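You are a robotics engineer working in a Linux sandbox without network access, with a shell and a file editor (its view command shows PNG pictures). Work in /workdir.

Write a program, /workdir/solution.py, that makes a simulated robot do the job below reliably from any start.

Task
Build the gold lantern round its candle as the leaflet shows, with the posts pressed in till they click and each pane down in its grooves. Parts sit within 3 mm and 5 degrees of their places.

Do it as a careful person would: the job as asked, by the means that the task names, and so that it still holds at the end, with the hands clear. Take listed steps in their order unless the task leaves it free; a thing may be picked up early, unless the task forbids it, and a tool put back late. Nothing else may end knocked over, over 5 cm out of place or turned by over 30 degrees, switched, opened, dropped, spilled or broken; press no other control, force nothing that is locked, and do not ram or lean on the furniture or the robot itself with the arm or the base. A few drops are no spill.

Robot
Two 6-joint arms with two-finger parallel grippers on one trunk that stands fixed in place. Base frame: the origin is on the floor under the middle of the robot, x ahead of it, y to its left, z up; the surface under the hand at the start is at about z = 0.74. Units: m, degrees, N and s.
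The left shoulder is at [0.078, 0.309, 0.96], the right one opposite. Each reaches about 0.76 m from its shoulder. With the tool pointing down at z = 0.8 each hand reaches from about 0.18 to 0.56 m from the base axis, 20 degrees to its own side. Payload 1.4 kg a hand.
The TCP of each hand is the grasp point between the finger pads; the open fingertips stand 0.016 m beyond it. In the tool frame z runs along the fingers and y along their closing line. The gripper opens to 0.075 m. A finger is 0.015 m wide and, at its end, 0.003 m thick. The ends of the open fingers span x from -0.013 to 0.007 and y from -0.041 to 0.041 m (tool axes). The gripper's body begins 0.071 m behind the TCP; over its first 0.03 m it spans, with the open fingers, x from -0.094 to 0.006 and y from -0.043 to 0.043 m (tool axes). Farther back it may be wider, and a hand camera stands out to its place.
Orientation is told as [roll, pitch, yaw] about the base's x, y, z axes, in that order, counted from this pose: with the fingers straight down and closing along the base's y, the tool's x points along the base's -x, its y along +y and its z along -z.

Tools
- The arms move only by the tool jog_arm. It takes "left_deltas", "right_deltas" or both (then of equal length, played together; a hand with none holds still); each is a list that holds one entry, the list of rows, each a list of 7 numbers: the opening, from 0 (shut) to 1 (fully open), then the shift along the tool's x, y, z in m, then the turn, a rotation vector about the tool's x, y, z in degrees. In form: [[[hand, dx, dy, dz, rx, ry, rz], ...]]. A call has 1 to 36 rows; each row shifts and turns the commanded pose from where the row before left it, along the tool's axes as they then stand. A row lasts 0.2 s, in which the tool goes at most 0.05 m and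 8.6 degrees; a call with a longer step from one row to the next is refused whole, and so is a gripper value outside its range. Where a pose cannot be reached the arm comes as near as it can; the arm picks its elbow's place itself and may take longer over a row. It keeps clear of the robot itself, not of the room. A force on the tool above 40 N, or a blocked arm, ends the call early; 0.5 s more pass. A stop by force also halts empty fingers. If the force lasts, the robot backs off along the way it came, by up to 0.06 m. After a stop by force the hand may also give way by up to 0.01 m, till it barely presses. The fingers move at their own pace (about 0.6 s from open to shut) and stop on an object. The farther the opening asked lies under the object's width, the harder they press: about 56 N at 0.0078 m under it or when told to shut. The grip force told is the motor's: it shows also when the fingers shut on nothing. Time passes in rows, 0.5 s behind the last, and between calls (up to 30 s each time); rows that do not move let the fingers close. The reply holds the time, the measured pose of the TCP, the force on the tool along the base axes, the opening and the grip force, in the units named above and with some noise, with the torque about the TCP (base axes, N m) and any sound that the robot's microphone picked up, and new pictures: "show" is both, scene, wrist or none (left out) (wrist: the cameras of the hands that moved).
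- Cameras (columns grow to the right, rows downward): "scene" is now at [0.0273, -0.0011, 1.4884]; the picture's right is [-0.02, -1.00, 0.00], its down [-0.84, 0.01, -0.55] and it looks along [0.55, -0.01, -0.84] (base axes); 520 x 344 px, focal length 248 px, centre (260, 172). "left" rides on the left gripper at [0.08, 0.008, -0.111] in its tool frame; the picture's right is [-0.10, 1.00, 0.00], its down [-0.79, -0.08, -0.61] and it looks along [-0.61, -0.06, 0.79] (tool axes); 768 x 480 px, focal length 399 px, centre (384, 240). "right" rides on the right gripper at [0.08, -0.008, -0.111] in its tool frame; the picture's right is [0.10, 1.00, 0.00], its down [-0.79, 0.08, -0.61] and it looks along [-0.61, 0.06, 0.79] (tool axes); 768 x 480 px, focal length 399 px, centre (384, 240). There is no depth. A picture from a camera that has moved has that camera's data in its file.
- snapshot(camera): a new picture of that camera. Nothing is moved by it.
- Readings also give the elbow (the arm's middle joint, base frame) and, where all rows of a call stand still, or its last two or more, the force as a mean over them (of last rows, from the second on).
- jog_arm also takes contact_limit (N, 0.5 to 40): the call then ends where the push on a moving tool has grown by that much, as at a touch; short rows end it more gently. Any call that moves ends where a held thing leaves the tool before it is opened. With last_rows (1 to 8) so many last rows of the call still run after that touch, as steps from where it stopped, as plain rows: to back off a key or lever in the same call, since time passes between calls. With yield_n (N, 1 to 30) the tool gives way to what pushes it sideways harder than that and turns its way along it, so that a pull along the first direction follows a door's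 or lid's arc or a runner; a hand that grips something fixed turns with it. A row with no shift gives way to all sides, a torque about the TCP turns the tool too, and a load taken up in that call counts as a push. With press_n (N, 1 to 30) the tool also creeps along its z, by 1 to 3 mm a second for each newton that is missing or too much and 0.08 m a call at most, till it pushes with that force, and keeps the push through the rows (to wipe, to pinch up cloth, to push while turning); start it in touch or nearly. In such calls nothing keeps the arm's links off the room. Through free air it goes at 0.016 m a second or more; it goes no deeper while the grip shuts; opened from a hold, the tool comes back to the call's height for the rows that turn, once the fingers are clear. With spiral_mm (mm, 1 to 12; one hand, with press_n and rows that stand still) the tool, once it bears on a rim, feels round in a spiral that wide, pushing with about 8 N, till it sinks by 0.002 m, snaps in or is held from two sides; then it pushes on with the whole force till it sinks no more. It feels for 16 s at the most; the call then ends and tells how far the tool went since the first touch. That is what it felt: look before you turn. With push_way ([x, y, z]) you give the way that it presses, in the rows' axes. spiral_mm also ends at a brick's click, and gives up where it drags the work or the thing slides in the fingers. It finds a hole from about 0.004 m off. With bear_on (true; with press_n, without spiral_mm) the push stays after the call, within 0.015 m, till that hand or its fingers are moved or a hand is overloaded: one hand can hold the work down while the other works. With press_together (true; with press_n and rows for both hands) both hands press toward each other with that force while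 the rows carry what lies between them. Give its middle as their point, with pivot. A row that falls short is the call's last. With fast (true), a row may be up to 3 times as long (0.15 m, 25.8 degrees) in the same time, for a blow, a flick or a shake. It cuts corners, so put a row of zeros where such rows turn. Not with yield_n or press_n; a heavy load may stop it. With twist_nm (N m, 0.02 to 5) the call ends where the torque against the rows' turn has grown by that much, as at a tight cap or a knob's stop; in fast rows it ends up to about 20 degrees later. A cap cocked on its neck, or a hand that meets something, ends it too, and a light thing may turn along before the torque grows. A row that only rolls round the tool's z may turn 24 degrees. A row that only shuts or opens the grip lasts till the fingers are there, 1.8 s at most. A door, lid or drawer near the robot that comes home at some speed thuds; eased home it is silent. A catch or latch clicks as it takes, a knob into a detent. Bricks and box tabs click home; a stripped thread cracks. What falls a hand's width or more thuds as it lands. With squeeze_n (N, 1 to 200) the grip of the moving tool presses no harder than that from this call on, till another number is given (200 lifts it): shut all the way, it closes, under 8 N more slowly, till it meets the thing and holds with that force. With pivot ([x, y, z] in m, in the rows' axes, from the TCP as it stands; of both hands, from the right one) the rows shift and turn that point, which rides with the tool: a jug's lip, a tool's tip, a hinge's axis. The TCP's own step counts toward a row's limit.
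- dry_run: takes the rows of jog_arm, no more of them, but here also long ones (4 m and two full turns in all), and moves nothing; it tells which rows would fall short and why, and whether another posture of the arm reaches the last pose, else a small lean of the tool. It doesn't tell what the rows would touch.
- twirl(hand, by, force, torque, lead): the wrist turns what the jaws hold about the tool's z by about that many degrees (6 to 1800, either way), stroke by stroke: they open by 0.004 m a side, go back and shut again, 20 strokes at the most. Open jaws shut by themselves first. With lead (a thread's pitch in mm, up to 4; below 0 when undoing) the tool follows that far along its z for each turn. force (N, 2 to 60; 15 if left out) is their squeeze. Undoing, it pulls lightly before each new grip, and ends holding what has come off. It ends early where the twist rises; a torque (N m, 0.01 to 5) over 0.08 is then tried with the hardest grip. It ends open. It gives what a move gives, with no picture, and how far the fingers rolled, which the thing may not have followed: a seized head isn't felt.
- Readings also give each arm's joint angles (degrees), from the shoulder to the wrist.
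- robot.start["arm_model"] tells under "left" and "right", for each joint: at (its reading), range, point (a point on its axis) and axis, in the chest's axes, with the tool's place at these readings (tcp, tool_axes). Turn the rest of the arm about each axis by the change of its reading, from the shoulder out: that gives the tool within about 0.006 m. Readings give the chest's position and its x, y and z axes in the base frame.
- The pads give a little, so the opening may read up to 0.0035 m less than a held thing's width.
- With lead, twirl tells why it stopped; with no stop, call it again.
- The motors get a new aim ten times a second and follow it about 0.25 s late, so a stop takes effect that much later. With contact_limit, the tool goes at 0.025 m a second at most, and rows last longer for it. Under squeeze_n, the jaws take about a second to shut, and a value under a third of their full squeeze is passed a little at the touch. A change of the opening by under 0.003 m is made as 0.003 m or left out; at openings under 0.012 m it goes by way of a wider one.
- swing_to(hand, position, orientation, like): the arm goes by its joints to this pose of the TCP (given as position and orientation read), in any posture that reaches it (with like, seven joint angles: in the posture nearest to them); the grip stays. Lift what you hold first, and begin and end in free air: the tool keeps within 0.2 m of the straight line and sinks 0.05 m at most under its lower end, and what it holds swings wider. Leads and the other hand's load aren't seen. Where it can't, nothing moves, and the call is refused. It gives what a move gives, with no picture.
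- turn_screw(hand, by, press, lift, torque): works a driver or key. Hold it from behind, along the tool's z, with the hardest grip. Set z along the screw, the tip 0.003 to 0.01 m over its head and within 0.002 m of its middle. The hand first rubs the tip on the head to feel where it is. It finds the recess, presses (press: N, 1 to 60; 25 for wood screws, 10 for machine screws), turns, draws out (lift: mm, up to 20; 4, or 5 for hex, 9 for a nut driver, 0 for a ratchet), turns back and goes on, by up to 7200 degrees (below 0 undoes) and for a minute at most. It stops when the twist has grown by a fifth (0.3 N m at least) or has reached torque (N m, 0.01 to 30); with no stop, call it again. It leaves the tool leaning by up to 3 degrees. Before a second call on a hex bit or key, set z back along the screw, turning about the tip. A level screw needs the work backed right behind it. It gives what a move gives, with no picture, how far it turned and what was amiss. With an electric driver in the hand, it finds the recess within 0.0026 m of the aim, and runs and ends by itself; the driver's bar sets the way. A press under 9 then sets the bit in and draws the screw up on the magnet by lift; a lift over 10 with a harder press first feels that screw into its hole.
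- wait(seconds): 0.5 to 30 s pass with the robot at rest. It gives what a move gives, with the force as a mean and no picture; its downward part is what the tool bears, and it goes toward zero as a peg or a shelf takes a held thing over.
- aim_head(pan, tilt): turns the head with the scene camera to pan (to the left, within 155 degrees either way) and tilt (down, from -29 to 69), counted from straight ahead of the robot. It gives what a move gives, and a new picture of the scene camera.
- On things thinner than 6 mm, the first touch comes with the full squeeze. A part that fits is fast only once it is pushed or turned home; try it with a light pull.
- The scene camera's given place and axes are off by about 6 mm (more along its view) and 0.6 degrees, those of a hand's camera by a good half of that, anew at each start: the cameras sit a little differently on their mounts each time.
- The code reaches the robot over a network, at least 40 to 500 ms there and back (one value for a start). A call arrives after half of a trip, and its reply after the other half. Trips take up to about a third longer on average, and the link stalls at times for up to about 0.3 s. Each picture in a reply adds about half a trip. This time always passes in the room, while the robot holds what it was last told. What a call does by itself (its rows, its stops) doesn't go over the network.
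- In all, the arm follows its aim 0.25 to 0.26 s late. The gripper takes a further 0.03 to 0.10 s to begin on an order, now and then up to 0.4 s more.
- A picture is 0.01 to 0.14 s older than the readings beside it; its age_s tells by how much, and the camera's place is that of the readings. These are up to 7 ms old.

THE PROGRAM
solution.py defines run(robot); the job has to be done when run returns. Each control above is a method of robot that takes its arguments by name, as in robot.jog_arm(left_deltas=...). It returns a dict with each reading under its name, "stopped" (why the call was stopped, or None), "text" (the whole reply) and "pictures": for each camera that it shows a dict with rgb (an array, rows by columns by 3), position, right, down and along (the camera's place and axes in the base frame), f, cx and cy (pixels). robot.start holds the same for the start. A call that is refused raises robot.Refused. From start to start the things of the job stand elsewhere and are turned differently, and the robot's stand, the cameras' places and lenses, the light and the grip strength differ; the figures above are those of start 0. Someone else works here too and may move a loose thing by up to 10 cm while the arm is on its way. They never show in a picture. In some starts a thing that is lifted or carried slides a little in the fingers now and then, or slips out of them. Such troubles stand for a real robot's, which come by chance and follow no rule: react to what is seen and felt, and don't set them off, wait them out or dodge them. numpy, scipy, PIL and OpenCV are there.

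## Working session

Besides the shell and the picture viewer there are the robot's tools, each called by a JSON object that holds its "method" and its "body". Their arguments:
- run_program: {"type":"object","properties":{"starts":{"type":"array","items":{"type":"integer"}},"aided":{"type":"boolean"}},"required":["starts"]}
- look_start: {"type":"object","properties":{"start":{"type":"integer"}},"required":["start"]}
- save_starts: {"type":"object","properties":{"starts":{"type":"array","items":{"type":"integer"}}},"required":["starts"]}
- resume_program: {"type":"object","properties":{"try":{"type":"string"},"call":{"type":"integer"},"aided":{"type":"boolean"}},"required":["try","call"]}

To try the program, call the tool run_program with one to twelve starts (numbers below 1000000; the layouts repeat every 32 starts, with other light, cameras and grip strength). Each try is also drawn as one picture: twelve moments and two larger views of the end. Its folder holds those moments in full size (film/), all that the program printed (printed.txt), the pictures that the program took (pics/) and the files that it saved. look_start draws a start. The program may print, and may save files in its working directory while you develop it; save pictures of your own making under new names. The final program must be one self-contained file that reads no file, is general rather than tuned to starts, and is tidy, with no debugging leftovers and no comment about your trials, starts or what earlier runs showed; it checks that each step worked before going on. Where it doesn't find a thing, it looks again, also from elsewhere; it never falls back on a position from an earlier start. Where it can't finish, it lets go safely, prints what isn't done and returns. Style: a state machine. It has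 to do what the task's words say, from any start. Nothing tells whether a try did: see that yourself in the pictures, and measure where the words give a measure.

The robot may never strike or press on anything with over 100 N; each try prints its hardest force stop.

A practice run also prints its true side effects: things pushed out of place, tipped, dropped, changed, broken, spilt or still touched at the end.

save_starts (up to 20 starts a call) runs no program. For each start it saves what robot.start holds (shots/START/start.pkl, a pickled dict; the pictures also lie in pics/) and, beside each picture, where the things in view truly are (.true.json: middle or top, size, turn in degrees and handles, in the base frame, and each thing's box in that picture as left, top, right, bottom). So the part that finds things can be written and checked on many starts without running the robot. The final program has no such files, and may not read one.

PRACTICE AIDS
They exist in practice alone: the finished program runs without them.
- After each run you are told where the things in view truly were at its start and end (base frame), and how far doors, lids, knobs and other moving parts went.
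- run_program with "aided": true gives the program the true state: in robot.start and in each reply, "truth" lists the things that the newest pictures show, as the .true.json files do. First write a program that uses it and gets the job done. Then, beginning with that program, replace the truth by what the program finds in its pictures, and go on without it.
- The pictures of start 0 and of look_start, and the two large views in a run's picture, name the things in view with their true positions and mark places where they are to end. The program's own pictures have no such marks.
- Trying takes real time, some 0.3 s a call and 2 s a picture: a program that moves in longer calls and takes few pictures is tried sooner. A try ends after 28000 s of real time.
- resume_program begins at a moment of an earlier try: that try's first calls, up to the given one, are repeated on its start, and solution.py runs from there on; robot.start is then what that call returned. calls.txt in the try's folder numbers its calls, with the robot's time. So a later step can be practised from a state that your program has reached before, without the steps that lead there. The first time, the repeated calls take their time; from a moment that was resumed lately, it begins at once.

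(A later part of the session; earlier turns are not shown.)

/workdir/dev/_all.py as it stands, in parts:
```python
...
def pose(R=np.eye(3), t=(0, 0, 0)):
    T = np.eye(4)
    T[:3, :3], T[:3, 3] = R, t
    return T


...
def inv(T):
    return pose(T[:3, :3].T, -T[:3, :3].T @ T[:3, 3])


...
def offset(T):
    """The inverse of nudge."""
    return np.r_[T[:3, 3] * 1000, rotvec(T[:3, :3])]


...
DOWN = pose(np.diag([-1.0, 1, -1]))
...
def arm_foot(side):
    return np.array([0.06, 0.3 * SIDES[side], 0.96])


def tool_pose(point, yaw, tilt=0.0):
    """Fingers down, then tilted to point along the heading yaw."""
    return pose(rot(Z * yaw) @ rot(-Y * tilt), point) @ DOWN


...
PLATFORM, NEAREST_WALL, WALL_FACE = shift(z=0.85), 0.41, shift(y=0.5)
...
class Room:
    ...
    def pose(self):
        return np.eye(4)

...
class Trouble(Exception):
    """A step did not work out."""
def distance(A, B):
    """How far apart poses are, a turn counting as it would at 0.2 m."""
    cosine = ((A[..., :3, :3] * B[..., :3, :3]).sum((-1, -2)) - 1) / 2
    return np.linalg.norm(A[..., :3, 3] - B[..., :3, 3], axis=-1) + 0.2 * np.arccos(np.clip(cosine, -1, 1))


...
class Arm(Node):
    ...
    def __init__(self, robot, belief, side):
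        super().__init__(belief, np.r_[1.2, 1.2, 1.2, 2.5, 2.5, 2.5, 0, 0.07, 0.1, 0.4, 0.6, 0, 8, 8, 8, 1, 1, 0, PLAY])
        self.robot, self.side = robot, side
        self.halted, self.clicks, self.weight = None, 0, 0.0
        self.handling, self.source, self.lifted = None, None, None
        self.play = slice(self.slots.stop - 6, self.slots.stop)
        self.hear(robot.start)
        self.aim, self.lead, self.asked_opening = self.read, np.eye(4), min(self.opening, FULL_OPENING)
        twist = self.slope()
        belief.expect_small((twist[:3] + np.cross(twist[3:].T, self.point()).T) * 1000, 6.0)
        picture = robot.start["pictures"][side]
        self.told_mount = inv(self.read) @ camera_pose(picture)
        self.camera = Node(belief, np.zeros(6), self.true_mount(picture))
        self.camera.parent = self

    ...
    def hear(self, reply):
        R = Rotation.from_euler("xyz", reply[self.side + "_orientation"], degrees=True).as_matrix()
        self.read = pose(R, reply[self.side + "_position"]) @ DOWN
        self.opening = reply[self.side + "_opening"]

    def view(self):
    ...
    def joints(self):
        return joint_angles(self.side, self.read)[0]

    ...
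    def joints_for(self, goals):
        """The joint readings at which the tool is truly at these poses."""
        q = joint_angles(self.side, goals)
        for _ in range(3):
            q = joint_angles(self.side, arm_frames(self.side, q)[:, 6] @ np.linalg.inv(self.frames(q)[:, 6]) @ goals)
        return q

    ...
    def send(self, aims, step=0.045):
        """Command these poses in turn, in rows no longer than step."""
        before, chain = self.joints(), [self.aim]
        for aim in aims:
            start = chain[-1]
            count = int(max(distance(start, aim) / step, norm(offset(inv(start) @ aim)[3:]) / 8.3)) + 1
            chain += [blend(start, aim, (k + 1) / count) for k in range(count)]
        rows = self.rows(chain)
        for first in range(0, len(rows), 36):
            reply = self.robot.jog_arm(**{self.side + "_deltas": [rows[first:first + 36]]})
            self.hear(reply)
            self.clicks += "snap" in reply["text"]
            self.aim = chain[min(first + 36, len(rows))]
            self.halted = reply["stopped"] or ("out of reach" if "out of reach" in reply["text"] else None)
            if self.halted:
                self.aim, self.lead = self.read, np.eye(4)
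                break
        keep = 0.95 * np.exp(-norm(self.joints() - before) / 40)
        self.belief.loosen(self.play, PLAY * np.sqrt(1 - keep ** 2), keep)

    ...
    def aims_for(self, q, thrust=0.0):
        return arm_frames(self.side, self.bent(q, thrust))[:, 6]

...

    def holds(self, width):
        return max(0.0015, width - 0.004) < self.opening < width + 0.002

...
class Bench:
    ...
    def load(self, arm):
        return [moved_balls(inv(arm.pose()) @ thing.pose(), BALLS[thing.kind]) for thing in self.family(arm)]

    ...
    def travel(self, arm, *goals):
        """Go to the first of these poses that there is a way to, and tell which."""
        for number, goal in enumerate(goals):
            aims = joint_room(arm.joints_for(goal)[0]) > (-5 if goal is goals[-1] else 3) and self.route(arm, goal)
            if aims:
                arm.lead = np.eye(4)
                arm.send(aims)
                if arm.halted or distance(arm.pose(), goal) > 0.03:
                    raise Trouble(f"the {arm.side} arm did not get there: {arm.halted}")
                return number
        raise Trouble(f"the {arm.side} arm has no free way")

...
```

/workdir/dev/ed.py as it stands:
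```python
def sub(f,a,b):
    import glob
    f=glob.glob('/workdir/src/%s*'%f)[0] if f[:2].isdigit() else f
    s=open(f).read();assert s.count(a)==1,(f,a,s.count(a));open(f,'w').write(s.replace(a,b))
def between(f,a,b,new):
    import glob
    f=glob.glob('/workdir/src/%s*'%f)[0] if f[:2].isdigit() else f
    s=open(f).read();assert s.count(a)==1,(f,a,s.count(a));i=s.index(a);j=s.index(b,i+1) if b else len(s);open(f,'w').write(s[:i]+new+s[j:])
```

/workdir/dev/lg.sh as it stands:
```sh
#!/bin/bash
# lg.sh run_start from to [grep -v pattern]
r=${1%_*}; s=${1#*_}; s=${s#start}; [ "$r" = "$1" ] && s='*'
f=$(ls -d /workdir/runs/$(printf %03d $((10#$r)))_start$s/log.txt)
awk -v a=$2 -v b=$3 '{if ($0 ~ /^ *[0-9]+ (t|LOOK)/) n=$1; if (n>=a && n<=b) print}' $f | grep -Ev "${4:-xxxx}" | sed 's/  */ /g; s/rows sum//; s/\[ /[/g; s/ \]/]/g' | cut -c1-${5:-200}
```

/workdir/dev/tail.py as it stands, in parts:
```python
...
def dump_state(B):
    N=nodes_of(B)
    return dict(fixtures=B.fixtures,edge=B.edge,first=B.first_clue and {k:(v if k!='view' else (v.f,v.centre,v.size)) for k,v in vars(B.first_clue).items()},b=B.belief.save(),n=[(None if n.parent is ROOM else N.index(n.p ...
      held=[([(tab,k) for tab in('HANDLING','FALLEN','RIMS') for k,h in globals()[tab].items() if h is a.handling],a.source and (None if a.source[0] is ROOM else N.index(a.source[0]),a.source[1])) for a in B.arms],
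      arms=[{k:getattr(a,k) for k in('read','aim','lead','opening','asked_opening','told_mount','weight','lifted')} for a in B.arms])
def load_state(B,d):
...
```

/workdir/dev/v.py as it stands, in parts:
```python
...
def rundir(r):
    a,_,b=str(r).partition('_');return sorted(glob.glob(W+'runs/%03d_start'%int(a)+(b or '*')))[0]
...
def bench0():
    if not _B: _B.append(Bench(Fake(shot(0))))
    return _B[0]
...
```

```bash
cd /workdir; cat src/57_flat.py src/58_hunt.py
```

```text
# --------------------------------------------------------------------------
# What lies where the fingers cannot get round it is pressed on and slid away. A flat
# pane is too wide for them: it is slid to a stop and tipped up against that.
# --------------------------------------------------------------------------
PANE_LENGTH, TIPS, GRIP_SLOPE, ARC = 0.117, shift(0.001, 0, 0.0155), 62, range(0, 79, 6)
FACES = {kind: shift(0, -half, middle) @ pose(rot(X * 90))
         for kind, half, middle in (("pane", 0.002, PANE_LENGTH / 2), ("post", 0.009, 0.055), ("candle", 0.02, 0.031))}
BEFORE_STOP = shift(0, PANE_LENGTH / 2 + 0.01, 0.004)


def pressing(opening, spots, depth, yaws, tilts):
    """Fingertips on a face, at some spots along it."""
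    return Handling([(abs(y) * 12 + abs(tilt) / 60, tool_pose((0, y, abs(tilt) / 12000 - depth), yaw, tilt) @ inv(TIPS))
                     for y, yaw, tilt in lattice(spots, yaws, tilts)], 180, opening, opening, 0.03, 0.0, 0.0)


PRESSING = {"pane": pressing(0.06, (-0.025, 0, 0.025), 0, range(0, 180, 20), (0, 25, 45)),
            "post": pressing(0.006, (-0.04, 0, 0.04), 0, range(0, 180, 20), (-30, -15, 0, 25, 45)),
            "candle": pressing(0.028, (-0.012, 0, 0.012), 0.006, (75, 90, 105), (-30, -15, 0, 20, 40, 55))}
STOPS = {"base": [spin(90 * k) @ shift(x, 0.067) for k in range(4) for x in (-0.025, 0, 0.025)],
         "pane block": [spin(180 * k) @ side for k in range(2) for side in
                        (shift(0, 0.095), *(spin(90) @ shift(x, 0.055) for x in (-0.04, 0, 0.04)))]}


def face_of(thing):
    """A frame in the middle of a lying thing's upper face, with y along its length."""
    return max(thing.pose() @ HANDLING[thing.kind].turns @ FACES[thing.kind], key=lambda face: face[2, 2])


def under(face, kind):
    return face @ inv(FACES[kind])


def propped(slope):
    """A pane with its foot at a stop. The stop faces along y."""
    return pose(rot(X * (slope - 90)), (0, 0.003, 0.002))


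def tipping(hold):
    """Tool poses at a stop. The back of one finger pushes the pane's end and lifts it along an arc.
    Then it lets the pane fall onto the other finger, and the hand goes to the hold."""
    def pushing(slope, gap):
        tip = propped(slope) @ shift(0, 0.001, PANE_LENGTH + gap)
        hand = tool_pose((0, FALLEN["pane"].opening / 2 + 0.003, 0), 0 if hold[1, 1] > 0 else 180)
        return pose(rot(X * (2 - slope * 0.6)), tip[:3, 3]) @ hand @ inv(TIPS)

    arc = [pushing(slope, 0) for slope in ARC]
    return np.array([pushing(0, 0.022), *arc, pushing(ARC[-1], 0.009), propped(GRIP_SLOPE) @ hold])


def best_slide(bench, pane, goal):
    """The cost of sliding a pane's face to a goal by way of at most one other pose, and the first leg.
    A pane turns with the fingers only while it slides."""
    def legs(starts, ends):
        steps = ends - starts
        steps[:, 2] = wrap(steps[:, 2], 180)
        x, y, yaw = (starts[..., None, :] + steps[:, None] * np.linspace(0, 1, 9)[:, None]).reshape(-1, 3).T
        faces = turns(2, yaw)
        faces[:, :3, 3] = np.c_[x, y, np.full(len(x), goal[2, 3])]
        gaps = bench.clutter([pane]).gaps(moved_balls(under(faces, "pane"), BALLS["pane"]))
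        risks = np.clip(0.007 - gaps, 0, None) * 3000 + ramp(gaps, 0.03, 0) + (x < bench.edge + 0.035) * 30
        lengths = np.hypot(steps[:, 0], steps[:, 1])
        too_sharp = np.maximum(np.abs(steps[:, 2]) * 0.0016 - 0.005 - lengths, 0)
        return (lengths + 5 * too_sharp) * (3 + risks.reshape(-1, 9).mean(1)), faces[8::9]

    start, end = (np.r_[T[:2, 3], yaw_of(T)] for T in (face_of(pane), goal))
    ways = np.vstack([end, bench.random.uniform((0.24, -0.4, 0), (0.58, 0.25, 180), (150, 3)),
                      start + bench.random.normal(size=(250, 3)) * (0.05, 0.05, 25)])
    costs, stations = legs(start, ways)
    costs += legs(ways, end)[0] + 0.1 * (np.arange(len(ways)) > 0)
    return costs.min(), stations[costs.argmin()]


def best_stop(bench, pane, goal):
    """Where to tip a pane up so that it can be taken to a goal: the cost, the thing that stops it,
    the stop's frame, the arm, its hold, and where to slide the pane first."""
    now, options = pane.local, [(np.inf,) + (None,) * 5]
    for holder in (bench.base, bench.pane_block):
        for stop in holder.pose() @ STOPS[holder.kind]:
            pane.local = stop @ propped(GRIP_SLOPE) @ inv(pane.pose()) @ now
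            cost, arm, hold = best_grip(bench, pane, goal, bench.arms)
            pane.local, obstacles = now, bench.obstacles(arm, [pane], other_arm=False)
            q, obstacles.floor = arm.joints_for(stop @ tipping(hold)), 0.0
            gaps = obstacles.gaps(arm_balls(arm.frames(q), FALLEN["pane"].opening))
            cost += strain(min(joint_room(q).min() / 15, gaps.min() / 0.012, 1)) + 0.4 * (holder is not bench.base)
            rows = moved_balls(under(stop @ BEFORE_STOP, "pane"), BALLS["pane"])
            if cost < np.inf and bench.on_table(rows + [0.02, 0, 0, 0]) and bench.clutter([pane]).gaps(rows) > 0.005:
                length, station = best_slide(bench, pane, stop @ BEFORE_STOP)
                options.append((cost / 2 + length, holder, stop, arm, hold, station))
    return min(options, key=lambda option: option[0])


def best_press(bench, thing, station):
    """How one hand can slide a thing farthest toward a station: (cost, arm, hold, faces on the way)."""
    faces, options = np.array([blend(face_of(thing), station, part) for part in np.linspace(0, 1, 7)]), []
    handling = PRESSING[thing.kind]
    for arm in bench.arms:
        obstacles = bench.obstacles(arm, [thing], other_arm=False)
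        obstacles.floor -= 0.012
        costs = strain(np.minimum.accumulate([ease(arm, handling, face, obstacles, 0) for face in faces]))[1:]
        costs += handling.costs[:, None] + bench.whim(costs.shape[1:]) - np.arange(6)[:, None, None] * 0.4
        last, hold, turn = np.unravel_index(costs.argmin(), costs.shape)
        options.append((costs.min(), arm, handling.turns[turn] @ handling.holds[hold], faces[:last + 2]))
    return min(options, key=lambda option: option[0])


def best_clearing(bench, thing):
    """A station near a lying thing where the fingers would get round it."""
    face, others, kind, options = face_of(thing), bench.clutter([thing]), thing.kind, []
    flat = standing(*face[:2, 3], yaw_of(face), TABLE - 2 * FACES[kind][1, 3])
    for turn, length in itertools.product(range(0, 360, 30), (0.035, 0.06, 0.09, 0.13)):
        moves = np.array([pose(t=heading(turn) * length * part) for part in np.linspace(0, 1, 8)])
        gaps, end = others.gaps(moved_balls(under(moves @ face, kind), BALLS[kind])), under(moves[-1] @ flat, kind)
        rows = moved_balls(end, BALLS[kind])
        if gaps.min() > min(0.004, gaps[0] - 0.003) and others.gaps(rows) > 0.008 and bench.on_table(rows):
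            quality = max(ease(arm, FALLEN[kind], end, bench.obstacles(arm, [thing], other_arm=False), 0.02).max()
                          for arm in bench.arms)
            options.append((length * 8 - quality * 2 - min(others.gaps(rows), 0.04) * 20, moves[-1] @ flat))
    options = [(cost + best_press(bench, thing, station)[0], station)
               for cost, station in sorted(options, key=lambda option: option[0])[:6]]
    return min(options, key=lambda option: option[0], default=(0, flat))[1]


def slide_flat(bench, thing, station):
    """Press on a thing with both fingertips and slide it toward a station, as far as one hand can."""
    (cost, arm, hold, faces), handling = best_press(bench, thing, station), PRESSING[thing.kind]
    if cost == np.inf:
        raise Trouble(f"no hand can reach the {thing.kind} to slide it")
    overturn = np.clip(yaw_of(inv(faces[0]) @ faces[-1]) / 3, -8, 8)
    approach(bench, arm, thing, inv(thing.pose()) @ faces[0] @ hold, handling)
    arm.settle(face_of(thing) @ hold @ shift(z=-0.004), 0.002)
    arm.move(face_of(thing) @ hold @ shift(z=0.001), 0.003)
    try:
        for part, face in zip(np.linspace(0, 1, len(faces)), faces):
            goal = face @ spin(overturn * part) @ hold
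            arm.steer(shift(z=arm.point()[2] - goal[2, 3]) @ goal, thrust=-6 * Z)
    finally:
        thing.put(ROOM, under(blend(faces[0], face, 0.9), thing.kind), doubt(7, 0.7, 0.7, 9), FACES[thing.kind])
    arm.relax()
    arm.steer(arm.pose() @ shift(z=-handling.back), 0.012)
    see(bench, [thing], arm)


def tip_up(bench, arm, pane, holder, stop, hold):
    """Push a pane square against a stop, raise it, grip it and lift it."""
    tools, arm.handling = tipping(hold), FALLEN["pane"]
    x, y, _, _, _, yaw = offset(inv(stop) @ face_of(pane))
    foot = standing(x / 1000, y / 1000, wrap(yaw, 180), 0) @ shift(y=-PANE_LENGTH / 2 - 0.003)
    start, stop = stop @ foot @ tools[0], stop @ shift(foot[0, 3])
    thrusts = np.array([(stop @ propped(slope))[None, :3, 2] * -5.5 for slope in ARC])
    approach(bench, arm, pane, inv(pane.pose()) @ start, arm.handling)
    arm.settle(shift(z=0.002) @ start, 0.002)
    arm.move(np.array([start, stop @ tools[1]]), 0.006, thrusts[0] * [[[0]], [[1]]] - 1.5 * Z)
    pane.put(ROOM, stop @ propped(0), np.zeros(6))
    pane.lose()
    holder.loosen(doubt(3, 0, 0, 2))
    arm.move(stop @ tools[1:-2], 0.008, thrusts)
    arm.move(stop @ tools[-2], 0.004)
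    arm.steer(stop @ tools[-1])
    close_on(arm, pane)
    pane.put(ROOM, stop @ propped(GRIP_SLOPE), doubt(5, 5, 5, 5))
    lift(bench, arm, pane, hold)
    slots = [place for place in free_places(bench, pane) if place[0] is bench.pane_block]
    arm.source = min(slots, key=lambda slot: norm(carry(slot[0].pose(), slot[1][:3, 3]) - arm_foot(arm.side)))
# --------------------------------------------------------------------------
# Hunting for a thing that is lost, and may have fallen
# --------------------------------------------------------------------------
# A thing's colour, the height of its middle, and points (mm) that fill its outline.
BODIES = {"candle": ("wax", 0.031, np.vstack([round_points(15, z, 8) for z in (4, 22, 40, 58)])),
          "post": ("gold", 0.0535, np.vstack([corners(5, 5, z) for z in range(-8, 120, 14)])),
          "pane": ("trellis", 0.0585, lattice(range(-39, 40, 13), [0], range(4, 117, 18))),
          "roof": ("gold", 0.012, np.vstack([border(57, 57, 8, 20), border(30, 30, 20, 30)])),
          "base": ("gold", 0.01, np.vstack([border(60, 60, 15, 20), border(30, 30, 20, 30)])),
          "post block": ("wood", 0.01, border(110, 23, 15, 18)),
          "pane block": ("wood", 0.013, border(50, 90, 20, 18))}


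class Clue:
    """What a picture tells of lost things: where their colours show without a known
    thing to account for them, and how far each pixel sees."""

    def __init__(self, bench, view):
        camera, maps = view.camera.pose(), colour_maps(view)
        self.view, self.back, self.step = view, inv(camera), view.size[0] // 190
        pixels = np.stack(np.meshgrid(*(np.arange(0, size, self.step) for size in view.size)), -1)
        far = carry(camera, view.rays(pixels.reshape(-1, 2)) * 2)

        def depth(shape, T, margin):
            parts = first_hit(shape.solids, carry(inv(T), camera[:3, 3]), carry(inv(T), far), margin)
            return parts.reshape(pixels.shape[:2]) * 2

        depths = {thing: depth(thing.shape, thing.pose(), 0.003) for thing in bench.placed()}
        self.depth, self.maps = np.min([depth(*screen) for screen in bench.screens()] + list(depths.values()), 0), {}
        for kind, (colour, _, _) in BODIES.items():
            self.maps[kind] = sample(cv2.blur(maps[colour], (self.step, self.step)), pixels) * 1.6 - 0.6
            for thing in depths:
                if thing.kind == kind or colour in ("gold", "wood"):
                    self.maps[kind][(depths[thing] < 2) & (self.maps[kind] > 0.1)] = 0.1

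    def matches(self, kind, points):
        """From 1 down to -0.6, how well points show a kind's colour. What is hidden counts 0."""
        seen = carry(self.back, points)
        cells = np.rint(self.view.pixels(seen) / self.step).astype(int)
        within = np.clip(cells, 0, np.array(self.depth.shape[::-1]) - 1)
        cell, depth = (within[..., 1], within[..., 0]), seen[..., 2]
        return self.maps[kind][cell] * ((cells == within).all(-1) & (depth > 0.03) & (depth < self.depth[cell] + 0.01))


def backing(bench, kind, clues, poses):
    """How much the clues speak for each pose. The colour should show on the thing,
    but not all round it, and it should not have been there all along."""
    body = BODIES[kind][2]
    points = moved_balls(poses, balls((body, 0)))[..., :3]
    halo = points.mean(1)[:, None] + round_points(np.linalg.norm(body - body.mean(0), axis=1).max() + 30, 0, 10) / 1000
    scores = [clue.matches(kind, points).mean(1) - np.maximum(clue.matches(kind, halo), 0).mean(1) for clue in clues]
    old = np.maximum(bench.first_clue.matches(kind, points), 0).mean(1) if bench.first_clue else 0.0
    return (np.mean(scores, 0) - old) * np.sqrt(len(clues))


def likeliest_poses(bench, thing, clues, refuted):
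    """Poses that the clues speak for, the best first. They touch something, keep away
    from refuted points, and rather lie flat and near where the thing was last."""
    middle, random, others = shift(z=BODIES[thing.kind][1]), bench.random, bench.clutter([thing])
    others.floor = TABLE
    upright = shift(z=-BOXES[thing.kind][0][2] / 1000)
    rests = np.array([upright] + (UPSET_ROOF if thing is bench.roof else [LYING.get(thing.kind, upright)])) @ middle

    def poses(values):
        """Values are x, y, the height over a flat rest, two leans, the yaw and the rest's number."""
        T = turns(2, values[:, 5]) @ rests[values[:, 6].astype(int)]
        T[:, :3, :3] = Rotation.from_rotvec(values[:, 3:6] * [1, 1, 0], degrees=True).as_matrix() @ T[:, :3, :3]
        T[:, :3, 3] = values[:, :3] + (T[:, 2:3, 3] + TABLE) * Z
        return T @ inv(middle)

    def scores(values):
        T, lean = poses(values), np.hypot(values[:, 3], values[:, 4])
        gaps = others.gaps(moved_balls(T, BALLS[thing.kind]))
        unlikely = ramp(np.abs(gaps), 0.004, 0.03) + ramp(lean, 0, 8) * 0.08 + lean / 600 + np.abs(values[:, 2])
        unlikely += np.linalg.norm(values[:, :2] - thing.point()[:2], axis=1) / 2
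        unlikely += (values[:, 0] < bench.edge) | (values[:, 0] > 0.72) | (np.abs(values[:, 1]) > 0.6)
        for point in refuted:
            unlikely += ramp(np.linalg.norm(values[:, :2] - point[:2], axis=1), 0.07, 0.03) * 0.6
        return backing(bench, thing.kind, clues, T) - unlikely

    values = random.uniform((bench.edge, -0.6, 0, 0, 0, -180, 0), (0.72, 0.6, 0, 0, 0, 180, len(rests)), (16000, 7))
    values[:, 6] //= 1
    values[:6000, :2] = thing.point()[:2] + random.normal(size=(6000, 2)) * 0.07
    values[:4000, 2:5] = random.uniform((0, -60, -60), (0.06, 60, 60), (4000, 3))
    values[:800, 2:5] = random.uniform((0, -15, -15), (0.16, 15, 15), (800, 3))
    merits, best = scores(values), np.zeros((12, 7))
    for k in range(len(best)):
        best[k] = values[merits.argmax()]
        merits[np.linalg.norm((values - best[k]) * [1, 1, 1, 0, 0, 0.0005, 1], axis=1) < 0.025] = -np.inf
    for size in np.geomspace(1, 0.08, 20):
        steps = random.normal(size=(len(best), 100, 7)) * size * [0.02, 0.02, 0.015, 15, 15, 30, 0]
        steps *= (random.random(steps.shape) < 0.6) * (np.arange(100) > 0)[:, None]
        merits = scores((best[:, None] + steps).reshape(-1, 7)).reshape(len(best), -1)
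        best, merits = best + steps[np.arange(len(best)), merits.argmax(1)], merits.max(1)
    best = best[np.argsort(-merits)]
    flat = (np.hypot(best[:, 3], best[:, 4]) < 7) & (best[:, 2] < 0.008)
    best[flat, 2:5] = 0
    return poses(best), flat


def free_places(bench, thing):
    """The places made for a thing that no other one is in, as (parent, pose on it)."""
    places = {"candle": [(bench.base, [CANDLE_PLACE])], "roof": [(bench.base, [ROOF_PLACE])],
              "post": [(bench.base, SOCKETS), (bench.post_block, POST_HOLES)],
              "pane": [(bench.base, GROOVES), (bench.pane_block, PANE_SLOTS)]}.get(thing.kind, [])
    return [(parent, place) for parent, spots in places for place in spots if parent.placed() and not any(
        other is not thing and norm(other.local[:3, 3] - place[:3, 3]) < 0.01 for other in bench.family(parent)[1:])]


def pose_guesses(bench, thing, clues, refuted):
    """What to try for a lost thing, as (parent, pose on it, doubt, pivot)."""
    middle, guesses, taken = Z * BODIES[thing.kind][1], [], []
    for T, flat in zip(*likeliest_poses(bench, thing, clues, refuted)):
        body = carry(T, BODIES[thing.kind][2] / 1000)
        if len(taken) == 6 or any(cdist(body, other).min(1).mean() < 0.004 for other in taken):
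            continue
        taken.append(body)
        if thing.kind not in FALLEN:
            turn = wrap(yaw_of(T) - yaw_of(thing.pose()), PERIODS[thing.kind])
            T = T @ spin(yaw_of(thing.pose()) + turn - yaw_of(T))
        sigma = doubt(4, 0.7, 0.7, 4) if flat else doubt(4, 4, 5, 5)
        variants = sorted((T, T @ about(middle, pose(rot(Y * 180)))), key=lean_of)
        if thing is bench.roof:
            variants = [about(carry(T, middle), spin(turn)) @ T for turn in (0, -22, 22)]
        elif thing.kind not in ("candle", "post") or lean_of(T) < 45:
            variants = variants[:1]
        guesses += [(ROOM, T, sigma, pose(T[:3, :3].T, middle)) for T in variants]
    for parent, place in free_places(bench, thing):
        if norm((parent.pose() @ place)[:2, 3] - thing.point()[:2]) < 0.04:
            guesses.append((parent, place, bench.stray_in(parent), np.eye(4)))
    return guesses


def look_over(bench, points):
    """Views of some points: from each free hand, crosswise, and from the head."""
    arms, across = [arm for arm in bench.arms if not bench.family(arm)], None
    for arm in sorted(arms, key=lambda arm: norm(points.mean(0) - arm_foot(arm.side))):
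        arm.asked_opening = FULL_OPENING
        with contextlib.suppress(Trouble):
            bench.travel(arm, *best_views(bench, arm, points.mean(0), points, across))
            across = heading(bearing(points.mean(0) - arm.camera.point()))
    views = [bench.scene_view()] + [arm.view() for arm in arms]
    bench.judge(views)
    return views


def hunt(bench, thing):
    """Look for a lost thing all round with the head, then closely at the likeliest places."""
    clues, refuted = [Clue(bench, bench.scene_view(pan)) for pan in (25, -25)], []
    for attempt in range(6):
        points = carry(likeliest_poses(bench, thing, clues, refuted)[0][0], BODIES[thing.kind][2] / 1000)
        views, guesses = look_over(bench, points + Z * 0.005), []
        clues += [Clue(bench, view) for view in views]
        for parent, local, sigma, pivot in pose_guesses(bench, thing, clues, refuted):
            T = parent.pose() @ local
            score = backing(bench, thing.kind, clues[1 - len(views):], T[None])[0]
            if norm(carry(T, Z * BODIES[thing.kind][1]) - points.mean(0)) < 0.1:
                guesses.append((min(score, 0.5) / 2 + 0.15 * (parent is not ROOM), parent, local, sigma, pivot))
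        if bench.try_poses(thing, views, guesses, 0.8):
            thing.misses = 0
            return
        refuted += [points.mean(0)] * (attempt % 2)
    raise Trouble(f"the {thing.kind} is not found")
```

```bash
cd /workdir/dev; cat > q.py <<'E'
from v import *
d=rundir('42_17');B=bench0();st,pl,name=pickle.load(open(d+'/state_228.pkl','rb'));load_state(B,st)
a=B.left
y = min(0.4, (B.fixtures["wall"] @ inv(WALL_FACE))[1, 3] - 0.12);goal=tool_pose((0.27, y, 1.03), 150 * (y - arm_foot(a.side)[1]), 20)
print(y,a.joints_for(goal),a.joints(),offset(inv(goal)@a.pose()),distance(goal,a.pose()))
print(B.belief.x[a.slots])
S=pickle.load(open(d+'/sent.pkl','rb'))
for s in S:
    if 218<s[0]<235: print(s)
E
python q.py
```

```text
0.4 [[-24.78 -17.26 107.65  67.6   86.85 -11.55]] [-25.18 -15.49  99.71  80.16  89.07 -13.37] [ 17.45   4.93 -33.4   -1.2    6.62   1.26] 0.06189356512625975
[ 0.4   0.66  0.08  2.22  0.37  2.58 -0.   -0.02 -0.04 -0.18  0.09  0.    3.72  7.2  -0.31  0.01 -1.13  0.   -0.    0.    0.    0.    0.    0.  ]
(220, 'left', array([ 1.45, 41.  , 36.89, 79.52, 88.4 , -6.27]), array([ 1.65, 39.35, 39.82, 78.11, 88.85, -6.32]), 0.5, None)
(221, 'left', array([ 1.45, 41.  , 36.89, 79.52, 88.4 , -6.27]), array([ 1.62, 39.55, 39.75, 77.89, 88.77, -6.25]), 0.5, None)
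(222, 'left', array([ 1.62, 40.77, 29.17, 83.41, 88.87, -6.24]), array([ 1.62, 40.77, 29.17, 83.41, 88.87, -6.24]), 0.5, 'out of reach')
(223, 'left', array([ 1.62, 40.77, 29.17, 83.41, 88.87, -6.24]), array([ 1.56, 41.54, 27.81, 83.52, 88.69, -6.27]), 0.5, None)
(224, 'left', array([ 1.56, 41.54, 27.81, 83.52, 88.69, -6.27]), array([ 1.51, 41.69, 27.52, 83.76, 88.68, -6.31]), 0.0, None)
(225, 'left', array([ 1.56, 41.54, 27.81, 83.52, 88.69, -6.27]), array([ 1.55, 42.37, 26.6 , 83.61, 88.61, -6.34]), 0.0, None)
(227, 'left', array([-24.77, -17.27, 107.64,  67.6 ,  86.86, -11.53]), array([-24.99, -16.44, 103.67,  74.  ,  88.15, -12.49]), 0.0, None)
(228, 'left', array([-24.99, -16.44, 103.67,  74.  ,  88.15, -12.49]), array([-25.18, -15.49,  99.71,  80.16,  89.07, -13.37]), 0.0, None)
(230, 'left', array([-24.78, -17.26, 107.65,  67.6 ,  86.85, -11.55]), array([-25.4 , -16.01, 103.3 ,  74.1 ,  87.88, -12.79]), 0.0, None)
(231, 'left', array([-25.4 , -16.01, 103.3 ,  74.1 ,  87.88, -12.79]), array([-25.6 , -15.05,  99.25,  80.4 ,  88.99, -13.5 ]), 0.0, None)
(233, 'left', array([-24.78, -17.26, 107.65,  67.6 ,  86.84, -11.55]), array([-25.72, -16.07, 103.25,  74.36,  88.04, -13.02]), 0.0, None)
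(234, 'left', array([-25.72, -16.07, 103.25,  74.36,  88.04, -13.02]), array([-26.31, -15.21,  98.97,  80.81,  89.05, -13.99]), 0.0, None)
```

```bash
cd /workdir; grep -n "swing_to" -r dev/*.py | head; grep -h "out of reach" runs/0[34]*/log.txt | cut -c1-330 | head -8; cat > solution.py <<'E'
import numpy as np
def show(tag,r): print(tag,r['t'],r['left_position'],r['left_orientation'],r['left_joint angles'],r['stopped'])
def run(robot):
    r=robot.start;show('start',r);print(r['text'][:900])
    try:
        r=robot.swing_to(hand='left',position=r['left_position'],orientation=r['left_orientation'],like=r['left_joint angles']);show('swing',r);print(r['text'][:600])
    except robot.Refused as e: print('refused',e)
    r=robot.wait(seconds=2);show('wait',r)
    r=robot.swing_to(hand='left',position=[.27,.4,1.03],orientation=[0,-20,15],like=r['left_joint angles']);show('swing',r)
    r=robot.wait(seconds=2);show('wait',r)
    for k in range(3):
        r=robot.swing_to(hand='left',position=r['left_position'],orientation=r['left_orientation'],like=r['left_joint angles']);show('swing',r)
    print(robot.dry_run(left_deltas=[[[1,0,0,0.01,0,0,0]]])['text'])
E
```

```text
 320 t368.9 r 5 rows sum [  0.   0. -60.] at [ 400.5 -138.7 1047.6] F [-0.5, -0.3, -1.2] op 0.0456  ['right hand out of reach, approached as far as the arm can: row 5 (row 5: joint 4 at its end (1 is at the shoulder); short by 0.021 m and 0.0 degrees)'] 
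 589 t691.6 r 5 rows sum [  0.  -0. -60.] at [ 279.  -162.  1054.4] F [-1.7, -0.4, -1.2] op 0.0462  ['right hand out of reach, approached as far as the arm can: row 5 (row 5: joint 4 at its end (1 is at the shoulder); short by 0.01 m and 0.0 degrees)', 'stops so far: 1'] 
 222 t368.1 l 5 rows sum [  0.   0. -60.] at [ 530.5  288.2 1065.9] F [-2.8, 0.0, -2.8] op 0.0615  ['left hand out of reach, approached as far as the arm can: row 5 (row 5: joint 4 at its end (1 is at the shoulder); short by 0.027 m and 0.0 degrees)'] 
 606 t908.7 r 5 rows sum [ -0.   0. -60.] at [ 418.  -107.7 1066.7] F [-1.4, -1.1, -1.3] op 0.046  ['right hand out of reach, approached as far as the arm can: row 4 (row 4: joint 4 at its end (1 is at the shoulder); short by 0.007 m and 0.0 degrees)'] 
 230 t307.6 l 5 rows sum [ -0.  -0. -60.] at [ 300.1  -68.9 1054. ] F [2.2, -3.2, 2.0] op 0.0621  ['left hand out of reach, approached as far as the arm can: row 5 (row 5: joint 4 at its end (1 is at the shoulder); short by 0.011 m and 0.0 degrees)'] 
```

{"method": "resume_program", "body": {"try": "042_start17", "call": 222, "aided": true}}

```text
start 17: the program ran to its end; ended at 381 s after 8 calls; force stops 0; side effects: none; picture: runs/043_start17/film.png
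truly, at the start (base frame, m): lantern base middle [0.452, -0.073, 0.754], turned -122.0 degrees; lantern candle middle [0.507, 0.149, 0.78], turned 38.0 degrees; lantern roof middle [0.36, 0.329, 0.776], turned -41.0 degrees; trellis pane middle [0.442, -0.258, 0.804], turned -107.0 degrees; trellis pane middle [0.49, -0.273, 0.804], turned -107.0 degrees; trellis pane middle [0.538, -0.287, 0.804], turned -107.0 degrees; trellis pane middle [0.585, -0.301, 0.804], turned -107.0 degrees; lantern post middle [0.548, 0.406, 0.813], turned -95.0 degrees; lantern post middle [0.542, 0.346, 0.813], turned -95.0 degrees; lantern post middle [0.537, 0.287, 0.813], turned -95.0 degrees; lantern post middle [0.531, 0.227, 0.813], turned -95.0 degrees; large crystal ball middle [0.51, -0.575, 0.757], turned -90.0 degrees; cross arm middle [0.375, -0.725, 0.761], turned -90.0 degrees; slotted block middle [0.514, -0.28, 0.753], turned -107.0 degrees; small crystal ball middle [0.51, -0.66, 0.755], turned -90.0 degrees; post block middle [0.539, 0.316, 0.75], turned -95.0 degrees
truly, at the end (base frame, m): lantern base middle [0.369, -0.053, 0.754], turned -86.0 degrees; lantern candle middle [0.369, -0.054, 0.8], turned -93.0 degrees; lantern roof middle [0.36, 0.329, 0.776], turned -41.0 degrees; trellis pane middle [0.442, -0.258, 0.804], turned -107.0 degrees; trellis pane middle [0.49, -0.273, 0.804], turned -107.0 degrees; trellis pane middle [0.538, -0.287, 0.804], turned -107.0 degrees; trellis pane middle [0.585, -0.301, 0.804], turned -107.0 degrees; lantern post middle [0.42, -0.098, 0.814], turned -177.0 degrees; lantern post middle [0.324, -0.104, 0.814], turned -177.0 degrees; lantern post middle [0.596, 0.231, 0.749], turned -76.0 degrees; lantern post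 middle [0.531, 0.227, 0.813], turned -95.0 degrees; slotted block middle [0.514, -0.28, 0.753], turned -107.0 degrees; large crystal ball middle [0.51, -0.575, 0.757], turned -90.0 degrees; post block middle [0.539, 0.317, 0.75], turned -95.0 degrees; cross arm middle [0.375, -0.725, 0.761], turned -90.0 degrees; small crystal ball middle [0.51, -0.66, 0.755], turned -90.0 degrees
start 368.1 [0.5307, 0.2883, 1.066] [2.0, -26.6, -8.6] [1.6, 40.9, 0.0, 29.0, 83.5, 88.8, -6.3] None
t: 368.1
left_position: [0.5307, 0.2883, 1.066]
left_orientation: [2.0, -26.6, -8.6]
left_ft_force: [-3.7, -0.1, -2.7]
left_moment: [-0.02, -0.16, 0.0]
left_opening: 0.0615
left_gripper_force: 0.1
left_joint angles: [1.6, 40.9, 0.0, 29.0, 83.5, 88.8, -6.3]
left_elbow: [0.253, 0.295, 1.16]
left hand out of reach, approached as far as the arm can: row 5 (row 5: joint 4 at its end (1 is at the shoulder); short by 0.027 m and 0.0 degrees)
right_position: [0.2805, -0.4007, 1.0231]
right_orientation: [-1.3, -17.0, -13.1]
right_ft_force: [-0.3, -0.3, 0.7]
right_moment: [0.0, 0.01, -0.01]
right_opening: 0.0745
right_gripper_force: 0.1
right_joint angles: [-23.9, -11.9, 0.0, 104.8, 70.1, 88.2, -10.4]
right_elbow: [0.029, -0.2859, 1.218]
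left joints allow a turn about the tool's z of: [110.0, -130.0]
chest position: [-0.0001, 0.0001, 0.9603]
chest axes: [[1.0, 0.0, 0.0], [0.0, 1.0, 0.0], [0.0, 0.0
swing 369.2 [0.5353, 0.2894, 1.0676] [2.1, -27.6, -8.5] [1.5, 41.6, 0.0, 27.5, 83.3, 88.9, -6.3] None
t: 369.2
left_position: [0.5353, 0.2894, 1.0676]
left_orientation: [2.1, -27.6, -8.5]
left_ft_force: [2.9, 1.0, 2.0]
left_moment: [-0.03, 0.03, -0.01]
left_opening: 0.0615
left_gripper_force: 0.1
left_joint angles: [1.5, 41.6, 0.0, 27.5, 83.3, 88.9, -6.3]
left_elbow: [0.2549, 0.2949, 1.157]
right_position: [0.2805, -0.4007, 1.0231]
right_orientation: [-1.3, -17.0, -13.1]
right_ft_force: [0.4, 0.4, 0.1]
right_moment: [-0.01, 0.03, 0.0]
right_opening: 0.0745
right_gripper_force: 0.0
right_joint angles: [-23.9, -11.9, 0.0, 104.8, 70.1, 88.2, -10.4]
right_elbow: [0.029, -0.2859, 1.218]
chest posit
wait 372.1 [0.5325, 0.2885, 1.0627] [1.9, -26.3, -8.5] [1.6, 41.6, 0.0, 28.5, 83.5, 88.8, -6.2] None
swing 374.1 [0.2709, 0.4013, 1.0315] [0.1, -20.2, 15.1] [-26.4, -15.8, 0.0, 106.2, 69.8, 86.2, -10.6] None
wait 377.1 [0.2712, 0.4013, 1.0318] [0.1, -20.2, 15.1] [-26.3, -15.9, 0.0, 106.1, 69.9, 86.2, -10.6] None
swing 378.2 [0.2712, 0.4013, 1.032] [0.1, -20.2, 15.1] [-26.3, -15.9, 0.0, 106.1, 69.9, 86.3, -10.6] None
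swing 379.3 [0.2712, 0.4013, 1.032] [0.1, -20.2, 15.1] [-26.3, -15.9, 0.0, 106.1, 69.9, 86.3, -10.6] None
swing 380.4 [0.2712, 0.4013, 1.032] [0.1, -20.2, 15.1] [-26.3, -15.9, 0.0, 106.1, 69.9, 86.3, -10.6] None
every row is in reach
```

```bash
cd /workdir/dev; cat > e.py <<'E'
from ed import *
sub('40','''        self.halted, self.clicks, self.weight = None, 0, 0.0
''','''        self.halted, self.adrift, self.clicks, self.weight = None, False, 0, 0.0
''')
sub('40','''        self.opening = reply[self.side + "_opening"]
''','''        self.opening, self.posture = reply[self.side + "_opening"], reply[self.side + "_joint angles"]
''')
sub('40','''                self.aim, self.lead = self.read, np.eye(4)
                break
''','''                self.aim, self.lead, self.adrift = self.read, np.eye(4), True
                break
''')
sub('40','''    def holds(self, width):''','''    def anchor(self):
        """After a halt the commanded pose is only roughly known. Command the present one outright."""
        aim = self.aims_for(self.joints())[0]
        orientation = Rotation.from_matrix((aim @ DOWN)[:3, :3]).as_euler("xyz", degrees=True)
        with contextlib.suppress(self.robot.Refused):
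            self.hear(self.robot.swing_to(hand=self.side, position=aim[:3, 3].tolist(),
                                          orientation=orientation.tolist(), like=self.posture))
            self.aim, self.adrift = aim, False

    def holds(self, width):''')
sub('48','''        for number, goal in enumerate(goals):
            aims =''','''        if arm.adrift:
            arm.anchor()
        for number, goal in enumerate(goals):
            aims =''')
sub('48','''                if arm.halted or distance(arm.pose(), goal) > 0.03:
                    raise Trouble(f"the {arm.side} arm did not get there: {arm.halted}")''','''                if arm.halted or distance(arm.pose(), goal) > 0.03:
                    arm.adrift = True
                    raise Trouble(f"the {arm.side} arm did not get there: {arm.halted or 'it came to rest elsewhere'}")''')
E
python e.py; sed -i "s/'told_mount','weight','lifted')/'told_mount','weight','lifted','posture','adrift')/" tail.py; cd ..; dev/lg.sh 42_26 598 645 'miss|settle' 200; dev/lg.sh 42_3 510 556 'miss|settle' 200
```

```text
 598 t894.1 r 1  [0.9 -0.7 5.9] at [442.9 -263.4 848.] F [-0.7, -0.1, -0.5] op 0.0263 
 599 t895.1 r 1  [0.6 -0.4 0.4] at [442.8 -263.3 847.3] F [0.1, 0.2, 1.0] op 0.0263 
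 600 t896.6 r 2  [0. 0. 0.] at [441.9 -263. 846.4] F [-0.8, 0.9, -0.3] op 0.0031 
 601 t898.4 r 5  [-15.8 2.4 -26.9] at [444.2 -263.4 872.5] F [2.7, 0.4, -0.6] op 0.0031 
 602 LOOK r paneB:28/0.96 pane1:74/0.93 pane2:172/0.84 pane3:166/0.74 0.1s
 604 t905.4 r 24  [-26.5 109.9 -170.8] at [423.4 -101.8 1042.6] F [-1.9, -1.4, -1.6] op 0.0031 
 605 t907.0 r 2  [0. 0. 0.] at [423.3 -100.9 1042.8] F [0.1, -0.1, 0.8] op 0.046 ['heard: thud'] 
 606 t908.7 r 5  [-0. 0. -60.] at [418. -107.7 1066.7] F [-1.4, -1.1, -1.3] op 0.046 ['right hand out of reach, approached as far as the arm can: row 4 (row 4: joint 4 at its end (1 is at the shoulder
 607 t910.1 r 2  [0. 0. 0.] at [418.1 -108.9 1066.2] F [1.0, 0.5, 0.3] op 0.0 
 607 t DROPPED pane [417.23 -105.3 965.05]
 607 t TROUBLE Trouble('dropped on purpose')
 607 t STATE recover
 608 t911.6 l 1  [-1.3 -1.4 -0.2] at [273. 393.9 1030.3] F [1.2, -0.2, 1.4] op 0.0749 
 609 t913.0 r 2  [0. 0. 0.] at [418.4 -108.6 1066.2] F [0.1, 0.0, 1.5] op 0.02 
 609 t STATE find
 611 t918.1 r 19  [301.4 -178.8 -69.6] at [264.7 -404.4 1024.9] F [0.7, 0.3, 0.2] op 0.02 
 617 t931.1 l 21  [-273.7 -102.9 216.8] at [444.8 127.5 889.3] F [-2.3, 1.6, -1.0] op 0.0749 
 619 t936.1 r 18  [13.8 460.9 5.] at [245.2 27.1 997.6] F [0.2, 0.8, 0.5] op 0.0749 
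 623 LOOK s l r base:171/0.90 roof:164/0.99 postB:121/0.99 paneB:98/1.00 candle:58/0.95 post0:156/0.88 post1:126/0.87 post2:72/0.89 post3:122/0.84 pane0:176/0.87 pane2:108/0.72 pane3:145/0.76 0.3s
 TRY pane1 -0.00 433/0.76 [493.54 98.14 741.45] [-0.37 -0.93 0.01]
 623 t NOTFOUND [419.85 -103.64 1023.46] [0.04 0.03 1.]
 625 t948.1 r 9  [33.6 -71.6 33.8] at [230.9 -43.7 953.2] F [0.4, 0.7, -0.3] op 0.0749 
 627 t951.7 l 11  [-86.6 -75.3 -68.8] at [364.1 70.6 983.7] F [-1.5, 0.2, -0.9] op 0.0749 
 631 LOOK s l r base:157/0.83 roof:115/0.99 postB:129/1.00 paneB:231/0.99 candle:68/0.99 post0:177/0.91 post1:138/0.86 post2:187/0.91 post3:205/0.85 pane0:281/0.85 pane2:104/0.92 pane3:211/0.71 0.4s
 TRY pane1 0.02 129/0.36 [358.79 -19.65 798.42] [0. -0. 1.]
 TRY pane1 0.03 93/0.18 [382.79 -50.54 761.37] [0.78 0.63 0.04]
 TRY pane1 0.03 148/0.44 [374.9 -53.64 761.99] [0.98 -0.18 0.05]
 631 t NOTFOUND [419.85 -103.64 1023.46] [0.04 0.03 1.]
 633 t970.0 r 29  [61.9 -335.9 16.5] at [395.1 -319.7 887.2] F [-0.2, 0.2, 0.6] op 0.0749 
 635 t977.7 l 29  [94.9 -155.3 5.1] at [183.9 -79.7 935.5] F [0.5, -0.7, 0.0] op 0.0749 
 639 LOOK s l r base:348/0.86 roof:115/0.83 postB:219/0.99 paneB:190/0.89 candle:109/0.88 post0:177/0.91 post1:208/0.78 post2:236/0.88 post3:128/0.90 pane0:177/0.82 pane2:255/0.74 pane3:277/0.66 1.0s
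 TRY pane1 0.04 124/0.24 [381.72 -29.03 761.48] [-0.97 0.24 -0.05]
 TRY pane1 -0.00 5/1.00 [402.52 -61.7 742.03] [0.18 0.98 -0.]
 TRY pane1 -0.00 0/0.00 [403.45 -62.58 741.98] [0.22 0.98 0.]
 TRY pane1 0.00 0/0.00 [397.97 -45.11 742.] [0.26 0.96 0.]
 TRY pane1 -0.00 0/0.00 [393.12 -36.81 742.02] [0.98 -0.21 0.]
 639 t FOUND [402.52 -61.7 742.03] [0.18 0.98 -0.]
 639 t STATE set_pane
 STOP 5.38 base [419.73 9.14] [0.21 0.98] left [0.64 0. -0.77] station [434.34 76.06] -12 off [-1.71 -141.38 0.09 -0.01 0.07 2.03] from [402.52 -61.7 744.03] -10 1.0s
 639 t TROUBLE Trouble('no hand can reach the pane to slide it')
 639 t STATE recover
 640 t990.5 l 1  [-0.3 -1.9 1.9] at [184.2 -79.6 935.3] F [0.1, 1.1, 0.6] op 0.0749 
 641 t991.5 r 1  [1.8 0.9 -1.3] at [394.5 -320.5 887.1] F [0.3, 1.0, 0.0] op 0.0749 
 641 t STATE survey
 643 LOOK s base:9/1.00 roof:30/0.97 postB:71/0.99 paneB:35/1.00 candle:1/1.00 post0:22/0.95 post1:20/0.75 pane0:7/1.00 pane2:50/0.86 pane3:42/0.95 0.1s
 645 t998.5 l 18  [-158.9 482.3 -36.1] at [271.5 393.9 1029.3] F [0.4, 0.0, -0.2] op 0.0749 
 510 LOOK r paneB:39/0.95 pane2:74/0.80 pane3:173/0.73 0.1s
 512 t661.0 r 4  [-9.4 0.6 -65.8] at [469.6 -251.7 939.2] F [2.3, -0.2, 0.2] op 0.0031 
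 513 t662.4 r 2  [0. 0. 0.] at [470.1 -250.9 940.9] F [0.1, 0.2, 0.5] op 0.0459 
 514 t664.1 r 5  [0. -0. -60.] at [460.6 -231.5 1000.1] F [-1.4, -0.5, -0.5] op 0.0459 
 515 t665.8 r 2  [0. 0. 0.] at [461.6 -232.4 998.] F [1.7, 0.2, 0.8] op 0.0 
 515 t DROPPED pane [451.65 -237.35 896.73]
 515 t TROUBLE Trouble('dropped on purpose')
 515 t STATE recover
 516 t666.7 r 1  [-1. -1.8 0.7] at [460.8 -232.9 996.1] F [1.0, 0.7, 1.0] op 0.0 
 517 t668.0 r 2  [0. 0. 0.] at [460.3 -232.7 996.7] F [-0.8, -0.1, -0.6] op 0.02 
 517 t STATE find
 519 t671.8 r 14  [-24.2 -229.8 -34.] at [277.2 -404.6 1031.4] F [1.3, -1.1, 1.1] op 0.02 
 525 t682.8 r 17  [-82.6 20.4 195.9] at [402.7 -308.6 889.] F [-0.4, 0.8, -0.1] op 0.075 
 527 t688.1 l 21  [-48.2 -572.8 21.8] at [248.2 -122.6 1018.8] F [-1.9, 3.2, -2.1] op 0.075 
 531 LOOK s l r base:164/0.79 roof:6/1.00 postB:101/0.88 paneB:189/0.90 candle:19/1.00 post0:46/0.87 post1:54/0.80 post2:145/0.74 post3:193/0.77 pane0:135/0.80 pane1:36/0.89 pane3:362/0.65 0.7s
 TRY pane2 0.03 313/0.37 [430.86 -237.83 821.27] [0.01 0.03 1.]
 TRY pane2 0.11 268/0.28 [433.29 -247.19 806.64] [-0.49 0.45 0.75]
 TRY pane2 0.14 419/0.49 [462.87 -246.49 776.61] [0.99 0.16 0.01]
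 TRY pane2 0.11 287/0.20 [427.66 -234.21 804.5] [-0.7 0.3 0.65]
 TRY pane2 0.12 433/0.45 [460.58 -245.34 778.69] [-0.99 -0.16 0.06]
 TRY pane2 0.09 357/0.34 [449.11 -246.48 823.51] [-0.05 0.51 0.86]
 TRY pane2 0.16 353/0.30 place [467.19 -271.34 804.25] [-0. 0. 1.]
 531 t NOTFOUND [452.1 -237.44 955.23] [0.01 -0. 1.]
 533 t701.5 r 5  [-14. -8.9 -3.5] at [413.7 -300.3 898.6] F [-0.8, -0.4, -0.9] op 0.075 
 535 t702.6 l 1  [-6. -2.7 9.] at [253.5 -130.5 1012.1] F [-1.5, 1.4, -0.6] op 0.075 
 539 LOOK s l r base:162/0.86 roof:15/1.00 postB:114/0.99 paneB:192/0.87 candle:6/1.00 post0:32/0.91 post1:52/0.83 post2:135/0.76 post3:161/0.80 pane0:124/0.76 pane1:17/0.76 pane3:336/0.62 0.3s
 TRY pane2 0.14 305/0.35 [436.4 -240.63 808.4] [-0.37 0.52 0.77]
 TRY pane2 0.15 425/0.42 [464.66 -245.87 775.94] [-0.98 -0.17 0.05]
 TRY pane2 0.01 303/0.31 [445.61 -247.59 817.91] [0.02 0.02 1.]
 TRY pane2 0.08 287/0.37 [448.56 -247.33 821.12] [-0.07 0.05 1.]
 TRY pane2 0.20 406/0.43 [468.09 -249.3 769.75] [-0.99 -0.13 0.09]
 TRY pane2 0.15 406/0.39 [464.55 -246.46 786.07] [0.92 0.36 0.15]
 TRY pane2 0.15 371/0.27 place [466.98 -265.17 804.68] [0.01 0. 1.]
 539 t NOTFOUND [452.1 -237.44 955.23] [0.01 -0. 1.]
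 541 t716.0 r 5  [27.8 -61.5 -8.6] at [465.2 -345.1 900.6] F [-2.2, 0.4, -0.6] op 0.075 
 545 LOOK s l r base:87/0.74 roof:4/1.00 postB:89/0.99 paneB:260/0.93 post0:7/0.57 post1:39/0.79 post2:133/0.80 post3:91/0.91 pane0:118/0.83 pane1:11/0.91 pane3:347/0.68 0.3s
 TRY pane2 0.12 344/0.35 [497.8 -259. 772.9] [0.99 -0.14 -0.03]
 TRY pane2 0.10 335/0.42 [488.15 -257.62 773.07] [0.99 -0.14 -0.05]
 TRY pane2 0.07 325/0.36 [499.81 -254.02 773.27] [0.93 -0.36 0.01]
 TRY pane2 0.11 343/0.48 [483.45 -254.97 773.9] [-0.99 -0.05 -0.16]
 TRY pane2 -0.01 59/0.42 [487.7 -276.64 741.96] [-0.97 -0.23 -0.]
 TRY pane2 0.16 381/0.25 place [467.77 -267.7 804.69] [0.01 0.01 1.]
 545 t NOTFOUND [452.1 -237.44 955.23] [0.01 -0. 1.]
 547 t728.6 r 1  [1.5 0.2 0.3] at [465.5 -345.1 900.] F [-0.5, -0.4, -0.6] op 0.075 
 551 LOOK s l r base:87/0.77 roof:4/1.00 postB:91/0.98 paneB:260/0.92 post0:7/0.57 post1:40/0.78 post2:134/0.82 post3:92/0.95 pane0:116/0.85 pane1:11/0.91 pane3:345/0.70 0.3s
 TRY pane2 0.11 322/0.41 [500.56 -259.87 776.32] [0.99 -0.13 -0.03]
 TRY pane2 0.00 22/0.41 [488.85 -274.91 741.99] [0.98 0.22 0.]
 TRY pane2 0.00 7/0.86 [494.46 -258.29 741.96] [0.99 0.14 -0.]
 TRY pane2 0.00 27/0.48 [494.57 -271.68 741.9] [-0.96 -0.29 0.]
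 TRY pane2 -0.02 43/0.30 [415.12 -302.68 742.01] [-0.97 -0.22 -0.]
 TRY pane2 0.15 359/0.23 place [466.02 -269.89 804.28] [-0.01 -0. 1.]
 551 t FOUND [494.46 -258.29 741.96] [0.99 0.14 -0.]
 551 t STATE set_pane
 STOP 6.92 base [342.17 16.96] [-0.05 1.] left [-0.34 0. -0.94] station [521.64 86.41] 3 off [137.37 -351.5 -0.13 0.03 0.04 -84.74] from [494.46 -258.29 743.96] -82 1.2s
 551 t TROUBLE Trouble('no hand can reach the pane to slide it')
 551 t STATE recover
 552 t740.0 l 1  [0.3 1.5 -2.4] at [254.3 -129.5 1012.9] F [-0.1, 0.6, -0.7] op 0.075 
 552 t STATE survey
 554 LOOK s base:39/0.87 postB:43/0.98 paneB:5/0.80 post0:7/0.57 post2:24/0.67 0.1s
 556 t747.1 l 22  [73.3 575.7 -35.4] at [279.2 399.9 1027.2] F [1.5, -0.3, 1.3] op 0.075 
```

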